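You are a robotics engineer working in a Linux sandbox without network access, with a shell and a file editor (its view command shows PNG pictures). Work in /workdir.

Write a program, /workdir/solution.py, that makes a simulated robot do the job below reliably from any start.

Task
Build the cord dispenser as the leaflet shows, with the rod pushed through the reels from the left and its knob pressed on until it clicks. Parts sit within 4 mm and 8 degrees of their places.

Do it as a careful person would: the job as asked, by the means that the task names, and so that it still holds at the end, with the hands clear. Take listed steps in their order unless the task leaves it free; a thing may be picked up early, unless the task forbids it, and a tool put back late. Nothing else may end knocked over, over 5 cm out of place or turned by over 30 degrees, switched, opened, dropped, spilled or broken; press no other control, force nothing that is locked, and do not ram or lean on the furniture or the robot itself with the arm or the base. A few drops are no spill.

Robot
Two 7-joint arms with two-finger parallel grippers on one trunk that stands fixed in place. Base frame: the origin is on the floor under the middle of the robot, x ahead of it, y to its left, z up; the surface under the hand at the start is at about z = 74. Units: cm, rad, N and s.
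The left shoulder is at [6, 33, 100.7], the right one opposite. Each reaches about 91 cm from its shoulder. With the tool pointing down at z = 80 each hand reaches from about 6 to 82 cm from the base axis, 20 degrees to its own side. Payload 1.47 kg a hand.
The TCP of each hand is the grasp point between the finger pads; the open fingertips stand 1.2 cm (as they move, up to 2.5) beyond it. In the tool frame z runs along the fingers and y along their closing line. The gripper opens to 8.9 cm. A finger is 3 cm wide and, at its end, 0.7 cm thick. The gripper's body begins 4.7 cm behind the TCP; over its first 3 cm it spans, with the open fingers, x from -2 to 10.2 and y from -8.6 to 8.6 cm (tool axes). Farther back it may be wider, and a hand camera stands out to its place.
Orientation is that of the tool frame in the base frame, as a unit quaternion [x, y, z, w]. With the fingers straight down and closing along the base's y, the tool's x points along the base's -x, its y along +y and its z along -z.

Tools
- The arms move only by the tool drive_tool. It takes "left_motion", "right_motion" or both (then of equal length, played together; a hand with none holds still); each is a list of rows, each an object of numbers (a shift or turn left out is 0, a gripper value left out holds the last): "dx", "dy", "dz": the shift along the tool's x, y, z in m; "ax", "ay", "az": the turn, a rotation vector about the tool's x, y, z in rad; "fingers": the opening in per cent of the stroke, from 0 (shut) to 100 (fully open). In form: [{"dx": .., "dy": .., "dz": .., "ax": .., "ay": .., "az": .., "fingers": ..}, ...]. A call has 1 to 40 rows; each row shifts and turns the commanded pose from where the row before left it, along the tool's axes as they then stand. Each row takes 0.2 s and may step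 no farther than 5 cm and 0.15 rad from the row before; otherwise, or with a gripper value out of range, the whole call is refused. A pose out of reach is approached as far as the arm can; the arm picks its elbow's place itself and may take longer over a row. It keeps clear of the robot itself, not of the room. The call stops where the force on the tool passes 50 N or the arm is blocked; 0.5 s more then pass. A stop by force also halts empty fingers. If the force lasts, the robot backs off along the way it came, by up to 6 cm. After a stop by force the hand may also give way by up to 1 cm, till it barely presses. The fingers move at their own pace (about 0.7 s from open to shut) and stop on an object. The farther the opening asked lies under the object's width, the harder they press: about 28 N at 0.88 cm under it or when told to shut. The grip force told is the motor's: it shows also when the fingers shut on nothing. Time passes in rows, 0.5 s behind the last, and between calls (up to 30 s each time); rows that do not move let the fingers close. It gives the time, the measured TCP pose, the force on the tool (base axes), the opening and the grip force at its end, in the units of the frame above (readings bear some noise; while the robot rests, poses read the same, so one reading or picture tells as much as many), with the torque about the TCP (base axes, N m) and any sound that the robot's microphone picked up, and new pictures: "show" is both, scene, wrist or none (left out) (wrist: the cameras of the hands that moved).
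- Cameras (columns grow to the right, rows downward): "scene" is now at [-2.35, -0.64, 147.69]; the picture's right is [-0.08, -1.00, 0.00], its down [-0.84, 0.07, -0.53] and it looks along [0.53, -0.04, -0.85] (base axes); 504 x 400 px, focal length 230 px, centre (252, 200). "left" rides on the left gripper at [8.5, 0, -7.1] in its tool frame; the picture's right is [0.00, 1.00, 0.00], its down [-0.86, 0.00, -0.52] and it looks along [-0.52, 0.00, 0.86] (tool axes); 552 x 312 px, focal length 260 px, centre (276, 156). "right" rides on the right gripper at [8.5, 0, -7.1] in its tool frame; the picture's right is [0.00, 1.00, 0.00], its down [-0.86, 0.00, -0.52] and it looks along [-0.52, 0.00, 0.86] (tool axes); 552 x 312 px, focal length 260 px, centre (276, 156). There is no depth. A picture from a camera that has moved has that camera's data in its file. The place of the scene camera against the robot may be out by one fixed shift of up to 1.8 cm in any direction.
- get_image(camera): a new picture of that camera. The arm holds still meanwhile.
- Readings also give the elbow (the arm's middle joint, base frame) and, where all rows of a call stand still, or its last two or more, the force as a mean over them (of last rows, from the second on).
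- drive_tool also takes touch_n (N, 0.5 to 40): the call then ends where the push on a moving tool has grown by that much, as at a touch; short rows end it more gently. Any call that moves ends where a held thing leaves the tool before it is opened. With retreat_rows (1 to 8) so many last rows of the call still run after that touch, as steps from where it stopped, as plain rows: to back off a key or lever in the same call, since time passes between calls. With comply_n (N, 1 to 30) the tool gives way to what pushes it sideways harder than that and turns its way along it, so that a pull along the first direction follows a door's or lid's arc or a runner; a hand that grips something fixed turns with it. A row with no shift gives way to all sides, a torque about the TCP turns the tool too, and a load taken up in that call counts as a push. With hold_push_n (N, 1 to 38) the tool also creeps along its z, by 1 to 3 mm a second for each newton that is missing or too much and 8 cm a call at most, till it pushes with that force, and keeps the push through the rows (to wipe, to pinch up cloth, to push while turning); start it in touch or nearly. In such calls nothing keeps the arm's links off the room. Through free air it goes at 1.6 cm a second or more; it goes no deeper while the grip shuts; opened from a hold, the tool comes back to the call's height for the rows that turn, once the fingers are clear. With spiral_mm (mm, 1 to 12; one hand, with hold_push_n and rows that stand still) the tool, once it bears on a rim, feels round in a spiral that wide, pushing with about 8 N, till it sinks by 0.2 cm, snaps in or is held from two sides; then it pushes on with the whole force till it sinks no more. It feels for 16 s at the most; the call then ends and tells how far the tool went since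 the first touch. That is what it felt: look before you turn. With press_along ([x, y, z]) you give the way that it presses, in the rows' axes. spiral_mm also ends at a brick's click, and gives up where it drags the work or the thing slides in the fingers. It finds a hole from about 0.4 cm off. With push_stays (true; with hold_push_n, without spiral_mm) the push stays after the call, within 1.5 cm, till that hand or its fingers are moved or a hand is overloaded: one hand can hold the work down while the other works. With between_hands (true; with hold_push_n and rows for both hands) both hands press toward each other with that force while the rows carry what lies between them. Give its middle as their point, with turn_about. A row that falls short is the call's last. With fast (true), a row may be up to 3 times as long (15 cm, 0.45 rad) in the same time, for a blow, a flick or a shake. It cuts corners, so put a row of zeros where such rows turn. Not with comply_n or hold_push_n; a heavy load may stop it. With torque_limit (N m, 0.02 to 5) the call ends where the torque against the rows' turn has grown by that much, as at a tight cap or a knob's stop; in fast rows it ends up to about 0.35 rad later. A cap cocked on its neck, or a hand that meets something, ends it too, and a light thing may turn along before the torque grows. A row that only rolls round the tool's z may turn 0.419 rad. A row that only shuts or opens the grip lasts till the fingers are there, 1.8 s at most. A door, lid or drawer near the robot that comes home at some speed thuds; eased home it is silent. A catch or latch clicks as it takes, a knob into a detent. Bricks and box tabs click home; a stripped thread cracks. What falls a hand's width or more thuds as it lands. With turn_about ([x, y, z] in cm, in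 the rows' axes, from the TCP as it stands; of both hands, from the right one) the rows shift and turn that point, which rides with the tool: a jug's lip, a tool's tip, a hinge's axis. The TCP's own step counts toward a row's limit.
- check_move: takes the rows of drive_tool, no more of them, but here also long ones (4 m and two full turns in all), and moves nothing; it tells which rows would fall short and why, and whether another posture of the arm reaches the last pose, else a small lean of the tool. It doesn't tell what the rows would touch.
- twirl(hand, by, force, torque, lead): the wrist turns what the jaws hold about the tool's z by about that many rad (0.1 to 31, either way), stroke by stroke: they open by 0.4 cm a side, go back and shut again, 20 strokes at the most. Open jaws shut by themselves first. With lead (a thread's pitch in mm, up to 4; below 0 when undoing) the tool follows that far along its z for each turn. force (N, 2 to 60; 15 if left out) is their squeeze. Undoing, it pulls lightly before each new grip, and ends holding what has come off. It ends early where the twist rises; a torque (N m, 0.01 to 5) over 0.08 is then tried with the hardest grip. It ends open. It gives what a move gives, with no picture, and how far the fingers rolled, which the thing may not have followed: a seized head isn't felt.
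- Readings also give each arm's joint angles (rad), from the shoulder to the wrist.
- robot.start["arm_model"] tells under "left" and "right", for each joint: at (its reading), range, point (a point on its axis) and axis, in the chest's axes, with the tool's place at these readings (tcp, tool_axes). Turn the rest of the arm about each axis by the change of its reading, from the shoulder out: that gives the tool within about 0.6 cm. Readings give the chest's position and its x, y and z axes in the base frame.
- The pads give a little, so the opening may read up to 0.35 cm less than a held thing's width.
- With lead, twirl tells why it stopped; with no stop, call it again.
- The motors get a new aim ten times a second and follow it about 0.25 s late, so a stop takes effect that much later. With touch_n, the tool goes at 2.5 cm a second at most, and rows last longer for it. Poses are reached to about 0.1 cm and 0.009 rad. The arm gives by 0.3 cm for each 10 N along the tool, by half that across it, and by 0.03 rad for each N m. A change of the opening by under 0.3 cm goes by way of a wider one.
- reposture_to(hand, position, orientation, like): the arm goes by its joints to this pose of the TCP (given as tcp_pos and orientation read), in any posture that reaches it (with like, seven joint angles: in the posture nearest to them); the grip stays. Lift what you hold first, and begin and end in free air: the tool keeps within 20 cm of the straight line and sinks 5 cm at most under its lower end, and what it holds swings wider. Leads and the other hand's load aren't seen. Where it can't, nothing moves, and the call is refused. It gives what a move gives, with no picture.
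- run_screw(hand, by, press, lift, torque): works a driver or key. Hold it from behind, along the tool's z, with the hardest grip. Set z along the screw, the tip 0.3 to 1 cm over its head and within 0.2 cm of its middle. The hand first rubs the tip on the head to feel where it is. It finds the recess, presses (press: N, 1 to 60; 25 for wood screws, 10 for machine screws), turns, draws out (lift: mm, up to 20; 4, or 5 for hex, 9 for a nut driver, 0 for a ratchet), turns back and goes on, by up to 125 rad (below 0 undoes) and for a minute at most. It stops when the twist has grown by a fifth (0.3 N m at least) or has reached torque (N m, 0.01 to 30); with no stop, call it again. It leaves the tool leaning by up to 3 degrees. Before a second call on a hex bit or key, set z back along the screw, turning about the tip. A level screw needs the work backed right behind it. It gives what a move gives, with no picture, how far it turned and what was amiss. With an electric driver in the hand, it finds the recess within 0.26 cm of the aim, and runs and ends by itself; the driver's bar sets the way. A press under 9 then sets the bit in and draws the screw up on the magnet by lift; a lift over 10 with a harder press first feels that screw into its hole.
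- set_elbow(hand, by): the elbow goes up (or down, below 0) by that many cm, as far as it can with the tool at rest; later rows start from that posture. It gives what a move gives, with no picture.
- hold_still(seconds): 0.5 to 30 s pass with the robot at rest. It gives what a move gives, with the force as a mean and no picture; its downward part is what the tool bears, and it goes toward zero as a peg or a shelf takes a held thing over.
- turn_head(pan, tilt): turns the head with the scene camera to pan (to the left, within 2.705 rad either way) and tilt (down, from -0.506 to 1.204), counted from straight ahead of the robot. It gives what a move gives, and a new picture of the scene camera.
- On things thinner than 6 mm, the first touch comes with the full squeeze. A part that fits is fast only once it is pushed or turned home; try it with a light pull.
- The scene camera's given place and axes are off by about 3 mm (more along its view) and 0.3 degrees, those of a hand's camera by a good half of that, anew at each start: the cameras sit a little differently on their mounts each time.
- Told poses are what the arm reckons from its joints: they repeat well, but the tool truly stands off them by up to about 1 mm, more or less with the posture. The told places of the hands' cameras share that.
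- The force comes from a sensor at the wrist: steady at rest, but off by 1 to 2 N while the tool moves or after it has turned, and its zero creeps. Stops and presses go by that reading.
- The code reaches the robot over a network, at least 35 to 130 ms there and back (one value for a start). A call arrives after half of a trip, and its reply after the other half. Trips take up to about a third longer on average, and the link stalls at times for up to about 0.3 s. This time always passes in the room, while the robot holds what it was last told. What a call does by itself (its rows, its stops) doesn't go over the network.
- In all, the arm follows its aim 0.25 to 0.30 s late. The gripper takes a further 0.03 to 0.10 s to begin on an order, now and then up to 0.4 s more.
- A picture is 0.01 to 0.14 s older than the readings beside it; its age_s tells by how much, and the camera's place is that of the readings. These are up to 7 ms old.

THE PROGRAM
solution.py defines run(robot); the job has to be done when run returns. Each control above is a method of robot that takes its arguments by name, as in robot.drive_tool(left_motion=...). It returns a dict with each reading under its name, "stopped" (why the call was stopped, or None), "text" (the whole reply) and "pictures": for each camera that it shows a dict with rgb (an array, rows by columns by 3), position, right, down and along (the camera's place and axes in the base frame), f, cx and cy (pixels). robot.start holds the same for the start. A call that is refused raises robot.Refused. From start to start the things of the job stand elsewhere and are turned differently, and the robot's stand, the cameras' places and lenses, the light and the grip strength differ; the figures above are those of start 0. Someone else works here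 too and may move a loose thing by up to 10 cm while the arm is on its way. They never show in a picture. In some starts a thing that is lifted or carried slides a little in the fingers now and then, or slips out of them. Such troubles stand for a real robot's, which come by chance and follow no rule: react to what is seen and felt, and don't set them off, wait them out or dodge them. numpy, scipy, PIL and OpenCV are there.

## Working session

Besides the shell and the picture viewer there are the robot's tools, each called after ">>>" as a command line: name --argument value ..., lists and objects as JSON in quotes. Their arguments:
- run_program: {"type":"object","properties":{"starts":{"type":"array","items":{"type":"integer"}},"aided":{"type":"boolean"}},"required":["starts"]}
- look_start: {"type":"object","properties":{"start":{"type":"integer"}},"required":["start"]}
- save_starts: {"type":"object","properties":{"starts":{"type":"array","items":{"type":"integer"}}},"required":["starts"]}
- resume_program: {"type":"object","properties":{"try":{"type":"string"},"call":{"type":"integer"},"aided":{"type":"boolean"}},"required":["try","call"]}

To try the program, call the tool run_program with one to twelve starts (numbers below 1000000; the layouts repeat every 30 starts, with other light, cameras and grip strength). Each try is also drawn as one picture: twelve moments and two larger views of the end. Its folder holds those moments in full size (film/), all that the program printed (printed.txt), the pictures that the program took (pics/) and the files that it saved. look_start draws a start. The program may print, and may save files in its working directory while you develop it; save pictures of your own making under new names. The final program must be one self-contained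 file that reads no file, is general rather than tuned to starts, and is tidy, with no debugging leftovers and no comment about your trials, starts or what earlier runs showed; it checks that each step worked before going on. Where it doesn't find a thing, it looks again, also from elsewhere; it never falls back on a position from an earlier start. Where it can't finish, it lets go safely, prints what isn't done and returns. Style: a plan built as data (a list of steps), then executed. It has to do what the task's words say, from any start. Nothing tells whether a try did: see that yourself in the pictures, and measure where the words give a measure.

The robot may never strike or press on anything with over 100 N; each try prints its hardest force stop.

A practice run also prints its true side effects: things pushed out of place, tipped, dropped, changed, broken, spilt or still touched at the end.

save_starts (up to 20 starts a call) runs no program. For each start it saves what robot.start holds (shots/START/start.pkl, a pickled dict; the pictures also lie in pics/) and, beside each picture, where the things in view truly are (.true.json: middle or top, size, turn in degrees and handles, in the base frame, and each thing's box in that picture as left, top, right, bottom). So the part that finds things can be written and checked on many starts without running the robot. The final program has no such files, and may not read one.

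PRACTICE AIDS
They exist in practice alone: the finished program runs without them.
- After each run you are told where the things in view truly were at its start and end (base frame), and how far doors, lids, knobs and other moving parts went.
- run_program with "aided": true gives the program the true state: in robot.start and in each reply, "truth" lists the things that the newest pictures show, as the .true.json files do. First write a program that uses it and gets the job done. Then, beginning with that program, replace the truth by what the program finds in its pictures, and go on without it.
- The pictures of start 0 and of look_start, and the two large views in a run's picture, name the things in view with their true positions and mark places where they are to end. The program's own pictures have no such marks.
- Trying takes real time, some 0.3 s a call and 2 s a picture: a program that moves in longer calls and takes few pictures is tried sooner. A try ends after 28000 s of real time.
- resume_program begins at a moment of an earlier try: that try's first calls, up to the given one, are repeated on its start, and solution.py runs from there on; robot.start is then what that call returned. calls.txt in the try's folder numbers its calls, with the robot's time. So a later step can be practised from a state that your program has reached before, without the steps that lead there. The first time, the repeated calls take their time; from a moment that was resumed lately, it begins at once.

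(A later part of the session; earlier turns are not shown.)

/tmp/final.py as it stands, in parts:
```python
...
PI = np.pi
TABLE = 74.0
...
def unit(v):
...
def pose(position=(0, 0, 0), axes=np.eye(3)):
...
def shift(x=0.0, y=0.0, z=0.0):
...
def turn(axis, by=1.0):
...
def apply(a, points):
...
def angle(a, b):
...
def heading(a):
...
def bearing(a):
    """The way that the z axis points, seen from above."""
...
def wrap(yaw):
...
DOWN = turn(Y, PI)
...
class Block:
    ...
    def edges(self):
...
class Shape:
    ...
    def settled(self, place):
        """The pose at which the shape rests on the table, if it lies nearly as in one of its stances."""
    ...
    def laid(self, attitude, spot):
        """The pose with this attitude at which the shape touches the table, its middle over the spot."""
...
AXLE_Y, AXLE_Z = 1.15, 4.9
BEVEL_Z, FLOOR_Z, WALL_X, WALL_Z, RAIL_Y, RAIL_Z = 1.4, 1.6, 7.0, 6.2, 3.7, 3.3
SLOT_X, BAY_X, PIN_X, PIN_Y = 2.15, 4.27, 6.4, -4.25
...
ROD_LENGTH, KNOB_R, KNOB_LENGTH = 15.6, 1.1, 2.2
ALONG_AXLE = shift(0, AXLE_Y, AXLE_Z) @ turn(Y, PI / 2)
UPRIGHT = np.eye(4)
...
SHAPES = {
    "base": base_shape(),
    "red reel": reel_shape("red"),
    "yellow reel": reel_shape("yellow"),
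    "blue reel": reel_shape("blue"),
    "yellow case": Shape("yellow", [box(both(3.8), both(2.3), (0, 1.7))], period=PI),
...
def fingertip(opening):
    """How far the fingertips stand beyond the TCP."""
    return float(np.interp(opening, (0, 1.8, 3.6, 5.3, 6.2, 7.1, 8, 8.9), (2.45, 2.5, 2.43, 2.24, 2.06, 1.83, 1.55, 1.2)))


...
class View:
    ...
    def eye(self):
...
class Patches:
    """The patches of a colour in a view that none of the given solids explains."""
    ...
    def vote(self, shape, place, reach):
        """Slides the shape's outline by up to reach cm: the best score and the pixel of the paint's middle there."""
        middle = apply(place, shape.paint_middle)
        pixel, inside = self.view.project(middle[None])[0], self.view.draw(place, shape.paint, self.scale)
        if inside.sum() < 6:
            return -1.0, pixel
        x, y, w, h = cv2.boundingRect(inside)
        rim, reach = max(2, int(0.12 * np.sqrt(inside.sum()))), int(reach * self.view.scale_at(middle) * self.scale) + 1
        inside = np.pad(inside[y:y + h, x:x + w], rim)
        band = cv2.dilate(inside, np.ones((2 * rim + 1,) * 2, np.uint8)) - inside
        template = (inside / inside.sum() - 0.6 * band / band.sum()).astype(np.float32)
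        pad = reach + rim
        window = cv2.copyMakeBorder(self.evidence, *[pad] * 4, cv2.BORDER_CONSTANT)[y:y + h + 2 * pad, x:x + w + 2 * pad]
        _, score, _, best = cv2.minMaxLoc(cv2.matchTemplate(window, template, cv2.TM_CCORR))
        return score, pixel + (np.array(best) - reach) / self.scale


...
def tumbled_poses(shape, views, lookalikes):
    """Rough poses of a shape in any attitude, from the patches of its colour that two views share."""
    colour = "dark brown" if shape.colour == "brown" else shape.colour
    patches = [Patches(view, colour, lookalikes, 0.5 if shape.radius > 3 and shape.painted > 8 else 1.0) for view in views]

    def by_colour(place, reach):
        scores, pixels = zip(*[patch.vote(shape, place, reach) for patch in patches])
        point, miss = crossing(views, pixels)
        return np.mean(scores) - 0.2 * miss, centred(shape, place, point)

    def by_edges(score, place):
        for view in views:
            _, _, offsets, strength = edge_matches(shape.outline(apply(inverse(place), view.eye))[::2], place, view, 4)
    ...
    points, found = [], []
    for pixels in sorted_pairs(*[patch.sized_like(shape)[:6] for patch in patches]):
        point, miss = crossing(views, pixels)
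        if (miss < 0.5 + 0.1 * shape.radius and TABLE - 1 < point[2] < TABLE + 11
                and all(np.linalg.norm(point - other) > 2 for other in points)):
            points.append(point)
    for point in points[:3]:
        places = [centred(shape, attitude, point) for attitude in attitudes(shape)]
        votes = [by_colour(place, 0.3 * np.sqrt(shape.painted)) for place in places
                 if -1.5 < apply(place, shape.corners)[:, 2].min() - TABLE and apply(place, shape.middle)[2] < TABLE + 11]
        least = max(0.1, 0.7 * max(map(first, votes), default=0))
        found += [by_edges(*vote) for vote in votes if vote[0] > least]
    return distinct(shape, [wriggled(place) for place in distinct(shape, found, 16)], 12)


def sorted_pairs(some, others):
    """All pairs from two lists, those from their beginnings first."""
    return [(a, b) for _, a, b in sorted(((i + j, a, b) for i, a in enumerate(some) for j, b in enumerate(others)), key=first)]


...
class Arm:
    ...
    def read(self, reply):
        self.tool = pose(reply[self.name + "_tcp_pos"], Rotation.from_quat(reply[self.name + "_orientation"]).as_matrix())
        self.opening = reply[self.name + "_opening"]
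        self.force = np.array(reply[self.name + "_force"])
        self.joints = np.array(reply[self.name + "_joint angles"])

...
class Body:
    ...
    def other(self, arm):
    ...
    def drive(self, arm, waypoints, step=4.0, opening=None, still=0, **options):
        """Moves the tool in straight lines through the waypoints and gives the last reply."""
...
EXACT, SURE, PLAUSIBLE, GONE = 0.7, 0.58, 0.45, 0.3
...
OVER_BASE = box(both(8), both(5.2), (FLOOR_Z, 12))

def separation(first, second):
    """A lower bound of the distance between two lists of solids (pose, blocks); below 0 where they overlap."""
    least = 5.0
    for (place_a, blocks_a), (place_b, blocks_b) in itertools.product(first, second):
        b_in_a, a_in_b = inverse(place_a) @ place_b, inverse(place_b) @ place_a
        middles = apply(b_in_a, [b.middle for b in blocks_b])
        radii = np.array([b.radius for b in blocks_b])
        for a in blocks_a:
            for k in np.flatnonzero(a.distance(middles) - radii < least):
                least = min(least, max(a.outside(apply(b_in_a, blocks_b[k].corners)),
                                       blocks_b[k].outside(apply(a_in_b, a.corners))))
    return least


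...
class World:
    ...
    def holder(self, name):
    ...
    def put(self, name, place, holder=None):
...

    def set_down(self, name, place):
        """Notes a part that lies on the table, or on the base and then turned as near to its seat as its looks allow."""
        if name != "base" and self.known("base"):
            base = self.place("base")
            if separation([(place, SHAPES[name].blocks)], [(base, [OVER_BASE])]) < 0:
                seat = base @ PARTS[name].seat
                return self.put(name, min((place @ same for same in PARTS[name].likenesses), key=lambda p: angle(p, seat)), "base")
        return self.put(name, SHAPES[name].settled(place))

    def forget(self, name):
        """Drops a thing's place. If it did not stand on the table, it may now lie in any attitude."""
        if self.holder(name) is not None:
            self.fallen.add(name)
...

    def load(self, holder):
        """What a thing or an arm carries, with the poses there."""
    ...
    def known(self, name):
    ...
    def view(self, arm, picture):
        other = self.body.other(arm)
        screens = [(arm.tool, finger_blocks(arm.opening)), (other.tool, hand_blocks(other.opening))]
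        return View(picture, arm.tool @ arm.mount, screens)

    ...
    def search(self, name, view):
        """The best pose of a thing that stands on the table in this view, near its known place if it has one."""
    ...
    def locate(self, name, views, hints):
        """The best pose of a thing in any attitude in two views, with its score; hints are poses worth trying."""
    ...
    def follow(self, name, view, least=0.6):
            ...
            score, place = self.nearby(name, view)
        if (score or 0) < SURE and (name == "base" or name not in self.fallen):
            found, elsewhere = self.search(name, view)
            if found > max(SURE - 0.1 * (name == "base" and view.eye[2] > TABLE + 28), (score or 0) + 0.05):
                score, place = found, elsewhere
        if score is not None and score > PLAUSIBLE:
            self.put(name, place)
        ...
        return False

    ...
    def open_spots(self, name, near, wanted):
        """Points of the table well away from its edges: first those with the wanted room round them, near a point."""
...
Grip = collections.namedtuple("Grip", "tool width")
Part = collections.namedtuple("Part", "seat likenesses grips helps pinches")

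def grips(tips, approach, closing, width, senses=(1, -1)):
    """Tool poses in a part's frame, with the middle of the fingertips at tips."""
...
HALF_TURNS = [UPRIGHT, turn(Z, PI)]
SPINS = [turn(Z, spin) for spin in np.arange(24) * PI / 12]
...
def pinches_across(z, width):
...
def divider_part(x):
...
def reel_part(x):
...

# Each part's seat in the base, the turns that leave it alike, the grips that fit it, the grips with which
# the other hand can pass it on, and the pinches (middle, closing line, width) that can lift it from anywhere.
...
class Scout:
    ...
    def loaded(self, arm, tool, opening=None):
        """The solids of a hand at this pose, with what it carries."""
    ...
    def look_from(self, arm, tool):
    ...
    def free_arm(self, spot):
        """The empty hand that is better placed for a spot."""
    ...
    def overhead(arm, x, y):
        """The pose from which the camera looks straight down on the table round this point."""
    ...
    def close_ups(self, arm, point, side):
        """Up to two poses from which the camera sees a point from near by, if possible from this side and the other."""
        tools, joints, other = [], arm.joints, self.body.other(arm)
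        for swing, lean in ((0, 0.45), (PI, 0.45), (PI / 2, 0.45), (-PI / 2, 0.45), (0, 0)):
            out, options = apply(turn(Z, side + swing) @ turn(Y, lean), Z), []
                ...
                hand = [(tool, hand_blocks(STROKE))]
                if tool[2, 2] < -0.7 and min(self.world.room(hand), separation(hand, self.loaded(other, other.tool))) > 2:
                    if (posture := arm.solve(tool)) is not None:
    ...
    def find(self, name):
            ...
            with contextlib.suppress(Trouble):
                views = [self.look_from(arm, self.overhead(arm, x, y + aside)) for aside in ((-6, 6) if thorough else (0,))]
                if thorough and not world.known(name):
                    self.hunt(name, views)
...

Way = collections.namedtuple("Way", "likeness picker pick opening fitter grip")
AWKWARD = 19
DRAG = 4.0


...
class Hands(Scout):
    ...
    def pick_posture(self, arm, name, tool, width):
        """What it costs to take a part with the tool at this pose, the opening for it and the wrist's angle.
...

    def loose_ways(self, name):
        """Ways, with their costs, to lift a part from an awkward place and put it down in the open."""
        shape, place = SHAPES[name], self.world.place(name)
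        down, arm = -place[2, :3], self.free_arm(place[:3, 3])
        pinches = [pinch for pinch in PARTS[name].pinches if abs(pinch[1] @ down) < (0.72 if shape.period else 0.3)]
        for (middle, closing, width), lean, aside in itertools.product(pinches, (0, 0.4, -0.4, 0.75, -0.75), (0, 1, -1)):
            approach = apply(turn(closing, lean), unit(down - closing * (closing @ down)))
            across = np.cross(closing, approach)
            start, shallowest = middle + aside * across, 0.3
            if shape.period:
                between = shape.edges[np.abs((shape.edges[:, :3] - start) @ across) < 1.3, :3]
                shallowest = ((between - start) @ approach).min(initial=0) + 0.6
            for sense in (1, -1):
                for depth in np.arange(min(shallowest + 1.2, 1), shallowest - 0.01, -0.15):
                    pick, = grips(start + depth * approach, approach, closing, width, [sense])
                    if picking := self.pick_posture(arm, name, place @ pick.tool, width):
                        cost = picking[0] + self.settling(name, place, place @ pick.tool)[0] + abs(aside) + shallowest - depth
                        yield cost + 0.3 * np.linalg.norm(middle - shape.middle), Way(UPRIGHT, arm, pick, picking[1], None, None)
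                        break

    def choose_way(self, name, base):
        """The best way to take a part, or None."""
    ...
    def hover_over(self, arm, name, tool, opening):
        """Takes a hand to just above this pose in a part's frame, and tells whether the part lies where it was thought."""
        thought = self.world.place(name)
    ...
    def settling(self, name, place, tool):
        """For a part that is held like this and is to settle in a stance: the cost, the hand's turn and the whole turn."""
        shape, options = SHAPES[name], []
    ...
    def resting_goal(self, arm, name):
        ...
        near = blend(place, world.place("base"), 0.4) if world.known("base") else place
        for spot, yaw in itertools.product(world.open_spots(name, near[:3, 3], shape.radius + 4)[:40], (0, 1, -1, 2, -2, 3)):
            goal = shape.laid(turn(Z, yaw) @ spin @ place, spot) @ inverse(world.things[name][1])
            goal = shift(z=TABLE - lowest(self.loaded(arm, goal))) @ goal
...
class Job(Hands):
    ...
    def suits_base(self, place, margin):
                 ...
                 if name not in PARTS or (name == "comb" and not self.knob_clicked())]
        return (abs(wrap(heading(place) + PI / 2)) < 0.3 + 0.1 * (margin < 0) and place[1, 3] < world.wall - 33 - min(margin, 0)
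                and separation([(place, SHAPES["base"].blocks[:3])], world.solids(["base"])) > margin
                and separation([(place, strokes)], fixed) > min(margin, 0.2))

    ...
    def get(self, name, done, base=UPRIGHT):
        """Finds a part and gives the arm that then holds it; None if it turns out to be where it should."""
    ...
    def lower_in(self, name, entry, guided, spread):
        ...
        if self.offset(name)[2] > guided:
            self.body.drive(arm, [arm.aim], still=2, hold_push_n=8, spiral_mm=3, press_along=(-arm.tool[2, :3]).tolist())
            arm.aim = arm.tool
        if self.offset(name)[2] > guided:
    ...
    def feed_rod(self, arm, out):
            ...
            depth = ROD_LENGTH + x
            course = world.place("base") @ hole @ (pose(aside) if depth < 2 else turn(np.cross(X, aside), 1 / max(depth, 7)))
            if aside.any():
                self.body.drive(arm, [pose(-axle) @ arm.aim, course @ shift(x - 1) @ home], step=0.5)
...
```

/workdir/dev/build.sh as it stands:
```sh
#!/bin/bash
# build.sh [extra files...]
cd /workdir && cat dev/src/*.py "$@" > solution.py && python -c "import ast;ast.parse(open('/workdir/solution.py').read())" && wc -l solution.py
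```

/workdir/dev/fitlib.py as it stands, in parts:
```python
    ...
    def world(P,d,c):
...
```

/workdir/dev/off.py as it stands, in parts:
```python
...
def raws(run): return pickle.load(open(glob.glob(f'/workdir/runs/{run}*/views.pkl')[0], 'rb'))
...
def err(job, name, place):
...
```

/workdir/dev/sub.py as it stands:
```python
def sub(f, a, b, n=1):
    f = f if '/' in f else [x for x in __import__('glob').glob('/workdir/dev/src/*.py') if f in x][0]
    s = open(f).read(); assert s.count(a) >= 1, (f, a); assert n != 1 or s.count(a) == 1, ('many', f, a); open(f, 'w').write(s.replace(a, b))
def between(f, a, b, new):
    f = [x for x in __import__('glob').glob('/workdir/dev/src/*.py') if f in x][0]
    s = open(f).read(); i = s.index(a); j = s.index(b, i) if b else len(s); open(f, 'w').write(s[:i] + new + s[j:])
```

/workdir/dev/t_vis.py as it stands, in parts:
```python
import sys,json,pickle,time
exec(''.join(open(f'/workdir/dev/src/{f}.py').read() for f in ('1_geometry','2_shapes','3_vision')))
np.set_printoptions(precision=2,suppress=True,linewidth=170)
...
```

```bash
cd /workdir; cat > /tmp/t.py <<'E'
import pickle,glob,numpy as np,os,re,collections
np.set_printoptions(precision=1,suppress=True,linewidth=200)
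rows=[]; stops=collections.Counter(); sounds=collections.Counter()
for d in sorted(glob.glob('runs/02[6-9]*')+glob.glob('runs/03*')):
    calls=pickle.load(open(d+'/calls.pkl','rb')); sn=pickle.load(open(d+'/snaps.pkl','rb'))
    wall=sn[max(sn)]['wall']
    E=np.array([c[2]['left_elbow'] for c in calls]); R=np.array([c[2]['right_elbow'] for c in calls])
    F=np.array([max(np.linalg.norm(c[2]['left_force']),np.linalg.norm(c[2]['right_force'])) for c in calls])
    rows.append((round(wall-E[:,1].max(),1),os.path.basename(d),round(wall,1),E[E[:,1].argmax()],round(R[:,1].min(),1),round(F.max(),1)))
    for c in calls:
        if c[2]['stopped']: stops[re.sub(r'[\d.]+','#',c[2]['stopped'])[:110]]+=1
        if c[2].get('heard'): sounds[str(c[2]['heard'])]+=1
for r in sorted(rows,key=lambda r:r[0])[:8]: print(r)
print('max force',sorted((r[-1],r[1]) for r in rows)[-6:])
for k,v in stops.most_common(): print(v,k)
print(sounds)
E
python /tmp/t.py
```

```text
(np.float64(1.0), '029_start49', np.float64(37.8), array([  4.6,  36.8, 130.2]), np.float64(-44.5), np.float64(11.4))
(np.float64(1.9), '026_start29', np.float64(40.9), array([ -3.3,  39. , 128.3]), np.float64(-42.5), np.float64(11.5))
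(np.float64(1.9), '027_start33', np.float64(38.4), array([ -3.8,  36.5, 128.6]), np.float64(-47.0), np.float64(8.1))
(np.float64(1.9), '031_start59', np.float64(40.8), array([ -3.1,  38.9, 128.4]), np.float64(-40.5), np.float64(5.5))
(np.float64(2.2), '026_start26', np.float64(38.8), array([  2.2,  36.6, 130. ]), np.float64(-46.5), np.float64(9.1))
(np.float64(2.7), '027_start42', np.float64(38.2), array([ -0.1,  35.5, 129.7]), np.float64(-45.9), np.float64(12.0))
(np.float64(2.7), '031_start56', np.float64(38.9), array([  4.7,  36.2, 130.3]), np.float64(-39.1), np.float64(7.5))
(np.float64(3.7), '029_start41', np.float64(42.5), array([ -0.2,  38.8, 129.2]), np.float64(-39.2), np.float64(6.9))
max force [(np.float64(10.9), '026_start22'), (np.float64(10.9), '029_start40'), (np.float64(11.4), '029_start49'), (np.float64(11.5), '026_start29'), (np.float64(12.0), '027_start42'), (np.float64(13.1), '027_start46')]
337 stopped in row # (left hand): the force on the tool changed by as much as was asked; the commanded pose now li
55 stopped in row # (right hand): the force on the tool changed by as much as was asked; the commanded pose now l
9 stopped in row # (left hand): it sank and bears again, or is held from two sides; the commanded pose is now th
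4 stopped in row # (left hand): the held thing left the tool; the commanded pose is now the measured one
3 stopped in row # (right hand): the held thing left the tool; the commanded pose is now the measured one
2 stopped in row # (right hand): it sank and bears again, or is held from two sides; the commanded pose is now t
Counter({'snap': 42, 'thud': 2})
```

```bash
cd /workdir; cp -r dev/src /tmp/src_before_tidy; python - <<'E'
exec(open('dev/sub.py').read())
sub('3_vision','''    return float(np.interp(opening, (0, 1.8, 3.6, 5.3, 6.2, 7.1, 8, 8.9), (2.45, 2.5, 2.43, 2.24, 2.06, 1.83, 1.55, 1.2)))
''','''    openings, reaches = (0, 1.8, 3.6, 5.3, 6.2, 7.1, 8, 8.9), (2.45, 2.5, 2.43, 2.24, 2.06, 1.83, 1.55, 1.2)
    return float(np.interp(opening, openings, reaches))
''')
sub('3_vision','''        window = cv2.copyMakeBorder(self.evidence, *[pad] * 4, cv2.BORDER_CONSTANT)[y:y + h + 2 * pad, x:x + w + 2 * pad]
''','''        window = np.pad(self.evidence, pad)[y:y + h + 2 * pad, x:x + w + 2 * pad]
''')
sub('3_vision','''    patches = [Patches(view, colour, lookalikes, 0.5 if shape.radius > 3 and shape.painted > 8 else 1.0) for view in views]
''','''    scale = 0.5 if shape.radius > 3 and shape.painted > 8 else 1.0
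    patches = [Patches(view, colour, lookalikes, scale) for view in views]
''')
sub('3_vision','''        votes = [by_colour(place, 0.3 * np.sqrt(shape.painted)) for place in places
                 if -1.5 < apply(place, shape.corners)[:, 2].min() - TABLE and apply(place, shape.middle)[2] < TABLE + 11]
''','''        places = [place for place in places if apply(place, shape.corners)[:, 2].min() > TABLE - 1.5
                  and apply(place, shape.middle)[2] < TABLE + 11]
        votes = [by_colour(place, 0.3 * np.sqrt(shape.painted)) for place in places]
''')
sub('3_vision','''    return [(a, b) for _, a, b in sorted(((i + j, a, b) for i, a in enumerate(some) for j, b in enumerate(others)), key=first)]
''','''    indices = sorted(itertools.product(range(len(some)), range(len(others))), key=sum)
    return [(some[i], others[j]) for i, j in indices]
''')
sub('4_arms','''        self.tool = pose(reply[self.name + "_tcp_pos"], Rotation.from_quat(reply[self.name + "_orientation"]).as_matrix())
''','''        axes = Rotation.from_quat(reply[self.name + "_orientation"]).as_matrix()
        self.tool = pose(reply[self.name + "_tcp_pos"], axes)
''')
between('5_world','    def set_down(','    def forget(','''    def set_down(self, name, place):
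        """Notes a part that lies on the table or on the base; there it takes the likeness nearest to its seat."""
        shape, part = SHAPES[name], PARTS[name]
        base = self.place("base") if name != "base" and self.known("base") else None
        if base is not None and separation([(place, shape.blocks)], [(base, [OVER_BASE])]) < 0:
            likeness = min(part.likenesses, key=lambda same: angle(place @ same, base @ part.seat))
            self.put(name, place @ likeness, "base")
        else:
            self.put(name, shape.settled(place))

''')
sub('5_world','''def separation(first, second):''','''def separation(some, others):''')
sub('5_world','''itertools.product(first, second):''','''itertools.product(some, others):''')
sub('5_world','''        if (score or 0) < SURE and (name == "base" or name not in self.fallen):
            found, elsewhere = self.search(name, view)
            if found > max(SURE - 0.1 * (name == "base" and view.eye[2] > TABLE + 28), (score or 0) + 0.05):
''','''        if (score or 0) < SURE and (name == "base" or name not in self.fallen):
            found, elsewhere = self.search(name, view)
            from_afar = name == "base" and view.eye[2] > TABLE + 28
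            if found > max(SURE - 0.1 * from_afar, (score or 0) + 0.05):
''')
between('6_grips','# Each part\'s seat in the base',None,'''def rod_part():
    fitting = grips((1, 0, 6), X + 0.27 * Z, Y, 1.0, [1]) + grips((0.62, 0, 6), X, Y, 1.0, [1])
    pinches = [pinch for z in (3.5, 6, 8.5) for pinch in pinches_across(z, 1.0)]
    return Part(shift(-WALL_X) @ ALONG_AXLE, SPINS, fitting, [], pinches)


def knob_part():
    width = 2 * KNOB_R
    fitting = grips((-0.8, 0, -1.05), Z - 0.47 * X, Y, width, [1]) + grips((-0.9, 0, -2.1), -X, Y, width, [-1])
    pinches = [((0, 0, -1.1), Z, KNOB_LENGTH)] + pinches_across(-1.0, width)
    return Part(shift(WALL_X) @ ALONG_AXLE @ DOWN, SPINS, fitting, [], pinches)


def comb_part():
    helps = [grip for s in (1, -1) for x in (4.2, -4.2) for grip in grips((x, 0.6 * s, 1.5), s * Y, Z, 3.0)]
    pinches = [((x, 0, 1.5), axis, width) for x in (0, 2.2, -2.2, 4.2, -4.2) for axis, width in ((Y, 1.6), (Z, 3.0))]
    return Part(shift(0, PIN_Y, FLOOR_Z), HALF_TURNS, grips((0, 0, 1.8), -Z, Y, 1.6), helps, pinches)


PARTS = {
    "base": Part(UPRIGHT, [UPRIGHT], grips((0, AXLE_Y, 1.9), -Z, Y, 2 * RAIL_Y), [], []),
    "first divider": divider_part(SLOT_X),
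    "second divider": divider_part(-SLOT_X),
    "red reel": reel_part(-BAY_X),
    "yellow reel": reel_part(0),
    "blue reel": reel_part(BAY_X),
    "rod": rod_part(),
    "knob": knob_part(),
    "comb": comb_part(),
}
''')
sub('6_grips','''Part = collections.namedtuple(''','''
# A part's seat in the base, the turns that leave it alike, the grips that seat it, the grips in which the
# other hand can pass it on, and the pinches (middle, closing line, width) that can lift it from anywhere.
Part = collections.namedtuple(''')
sub('7_hands','''        tools, joints, other = [], arm.joints, self.body.other(arm)
''','''        other = self.body.other(arm)
        tools, joints, other_hand = [], arm.joints, self.loaded(other, other.tool)
''')
sub('7_hands','separation(hand, self.loaded(other, other.tool))) > 2:','separation(hand, other_hand)) > 2:')
sub('7_hands','''                views = [self.look_from(arm, self.overhead(arm, x, y + aside)) for aside in ((-6, 6) if thorough else (0,))]
''','''                asides = (-6, 6) if thorough else (0,)
                views = [self.look_from(arm, self.overhead(arm, x, y + aside)) for aside in asides]
''')
between('7_hands','    def loose_ways(','    def choose_way(','''    def loose_ways(self, name):
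        """Ways, with their costs, to lift a part from an awkward place and put it down in the open."""
        shape, place = SHAPES[name], self.world.place(name)
        down, arm = -place[2, :3], self.free_arm(place[:3, 3])
        pinches = [pinch for pinch in PARTS[name].pinches if abs(pinch[1] @ down) < (0.72 if shape.period else 0.3)]
        for (middle, closing, width), lean, aside, sense in itertools.product(pinches, LEANS, (0, 1, -1), (1, -1)):
            approach = apply(turn(closing, lean), unit(down - closing * (closing @ down)))
            across = np.cross(closing, approach)
            start, shallowest = middle + aside * across, 0.3
            if shape.period:
                between = shape.edges[np.abs((shape.edges[:, :3] - start) @ across) < 1.3, :3]
                shallowest = ((between - start) @ approach).min(initial=0) + 0.6
            for depth in np.arange(min(shallowest + 1.2, 1), shallowest - 0.01, -0.15):
                pick, = grips(start + depth * approach, approach, closing, width, [sense])
                if picking := self.pick_posture(arm, name, place @ pick.tool, width):
                    cost = picking[0] + self.settling(name, place, place @ pick.tool)[0]
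                    cost += abs(aside) + shallowest - depth + 0.3 * np.linalg.norm(middle - shape.middle)
                    yield cost, Way(UPRIGHT, arm, pick, picking[1], None, None)
                    break

''')
sub('7_hands','DRAG = 4.0\n','LEANS = (0, 0.4, -0.4, 0.75, -0.75)\nDRAG = 4.0\n')
sub('7_hands','''Way = collections.namedtuple(''','''# How a part gets into the base: the likeness in which the picker takes it, that grip and its opening,
# and the hand and grip that then seat it (None if it has to be put down first).
Way = collections.namedtuple(''')
sub('7_hands','''"""Takes a hand to just above this pose in a part's frame, and tells whether the part lies where it was thought."""''','''"""Takes a hand to just above this pose in a part's frame, and tells whether the part is still there."""''')
sub('7_hands','''"""For a part that is held like this and is to settle in a stance: the cost, the hand's turn and the whole turn."""''','''"""To settle a part that is held like this in a stance: the cost, the hand's turn and the whole turn."""''')
sub('7_hands','''        for spot, yaw in itertools.product(world.open_spots(name, near[:3, 3], shape.radius + 4)[:40], (0, 1, -1, 2, -2, 3)):
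''','''        spots = world.open_spots(name, near[:3, 3], shape.radius + 4)[:40]
        for spot, yaw in itertools.product(spots, (0, 1, -1, 2, -2, 3)):
''')
sub('8_job','''        return (abs(wrap(heading(place) + PI / 2)) < 0.3 + 0.1 * (margin < 0) and place[1, 3] < world.wall - 33 - min(margin, 0)
''','''        return (abs(wrap(heading(place) + PI / 2)) < 0.3 + 0.1 * (margin < 0)
                and place[1, 3] < world.wall - 33 - min(margin, 0)
''')
sub('8_job','''            self.body.drive(arm, [arm.aim], still=2, hold_push_n=8, spiral_mm=3, press_along=(-arm.tool[2, :3]).tolist())
''','''            down = (-arm.tool[2, :3]).tolist()
            self.body.drive(arm, [arm.aim], still=2, hold_push_n=8, spiral_mm=3, press_along=down)
''')
sub('8_job','''            course = world.place("base") @ hole @ (pose(aside) if depth < 2 else turn(np.cross(X, aside), 1 / max(depth, 7)))
''','''            peck = pose(aside) if depth < 2 else turn(np.cross(X, aside), 1 / max(depth, 7))
            course = world.place("base") @ hole @ peck
''')
s=open('dev/src/3_vision.py').read(); open('dev/src/3_vision.py','w').write(s.rstrip('\n')+'\n')
E
cat dev/src/*.py > /tmp/final.py; python - <<'E'
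L=open('/tmp/final.py').read().split('\n')
for i,l in enumerate(L):
    if len(l)>120: print(i+1,len(l),l.strip()[:140])
print([i for i in range(len(L)-3) if L[i]==L[i+1]==L[i+2]==''])
for i,l in enumerate(L):
    if l.startswith('# -----'): print(repr(L[i-3][:30]),L[i-2:i],l[60:],repr(L[i+1]),repr(L[i+2][:30]))
E
sed -n 1,30p dev/src/6_grips.py; export OMP_NUM_THREADS=1; cat > /tmp/t.py <<'E'
exec(open('/workdir/dev/off.py').read())
r=raws('030_start43'); 
job,v1,_=load('030_start43',3); _,v2,_=load('030_start43',4)
t=time.time(); s,p=job.world.locate('comb',[v1,v2],[]); print(s,err(job,'comb',p),time.time()-t)
job.world.set_down('comb',p); print(job.world.holder('comb'), len(list(job.loose_ways('comb'))))
E
python /tmp/t.py
```

```text
[]
'    return pair[0]' ['', ''] ------ poses '' 'def unit(v):'
'DOWN = turn(Y, PI)' ['', ''] ------ shapes '' 'class Block:'
'           "rod": shift(-7.9, ' ['', ''] ------ pictures '' 'CAMERA_MOUNT = pose((8.5, 0, -'
'    return inverse(place) @ CA' ['', ''] ------ arms '' 'STROKE = 8.88'
'        return self.drive(arm,' ['', ''] ------ what stands where '' 'EXACT, SURE, PLAUSIBLE, GONE ='
'        return spots[cost.args' ['', ''] ------ grips and seats '' 'Grip = collections.namedtuple('
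'}' ['', ''] ------ moving and looking '' 'CRUISE = TABLE + 9.5'
'            world.set_down(nam' ['', ''] ------ picking, passing and putting down '' '# How a part gets into the bas'
'                self.put_down(' ['', ''] ------ the job '' 'ROD_ROOM = [box((-29, 0), both'


# ---------------------------------------------------------------- grips and seats

Grip = collections.namedtuple("Grip", "tool width")

# A part's seat in the base, the turns that leave it alike, the grips that seat it, the grips in which the
# other hand can pass it on, and the pinches (middle, closing line, width) that can lift it from anywhere.
Part = collections.namedtuple("Part", "seat likenesses grips helps pinches")


def grips(tips, approach, closing, width, senses=(1, -1)):
    """Tool poses in a part's frame, with the middle of the fingertips at tips."""
    z = unit(approach)
    origin = np.asarray(tips) - z * fingertip(width)
    return [Grip(pose(origin, np.column_stack([np.cross(s * closing, z), s * closing, z])), width) for s in senses]


HALF_TURNS = [UPRIGHT, turn(Z, PI)]
SPINS = [turn(Z, spin) for spin in np.arange(24) * PI / 12]
BY_HEAD = grips((0.9, 0, -2.1), X, Y, 2 * KNOB_R, [1])[0]


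def pinches_across(z, width):
    return [((0, 0, z), spin[:3, 0], width) for spin in SPINS[:12]]


def divider_part(x):
    helps = [grip for s in (1, -1) for grip in grips((0.22 * s, 0, 1.85), s * X, Z, 3.7)]
    pinches = [((0, 0, 1.85), Y, 5.7)] + [((0, y, 1.85), axis, width) for y in (0, 1.6, -1.6)
0.8147234458511048 [0.14 0.07 0.03] 1.1824359893798828
None 0
```

```bash
cd /workdir; python - <<'E'
exec(open('dev/sub.py').read())
between('2_shapes','    def settled(self, place):','    def laid(','''    def settled(self, place):
        """The pose at which the shape rests on the table, if it lies nearly as in one of its stances."""
        for stance in self.stances:
            sink = TABLE + stance[2, 3] - place[2, 3]
            if max(abs(sink), abs(stance[2, 2] - place[2, 2]) * self.radius) < 0.35:
                if not self.period and abs(stance[2, 2]) < 0.5:
                    place = pose(place[:3, 3]) @ turn(Z, bearing(place)) @ pose(axes=stance[:3, :3])
                return shift(z=sink) @ place
        return place

''')
E
dev/build.sh dev/hooks.py
```

```text
2264 solution.py
```

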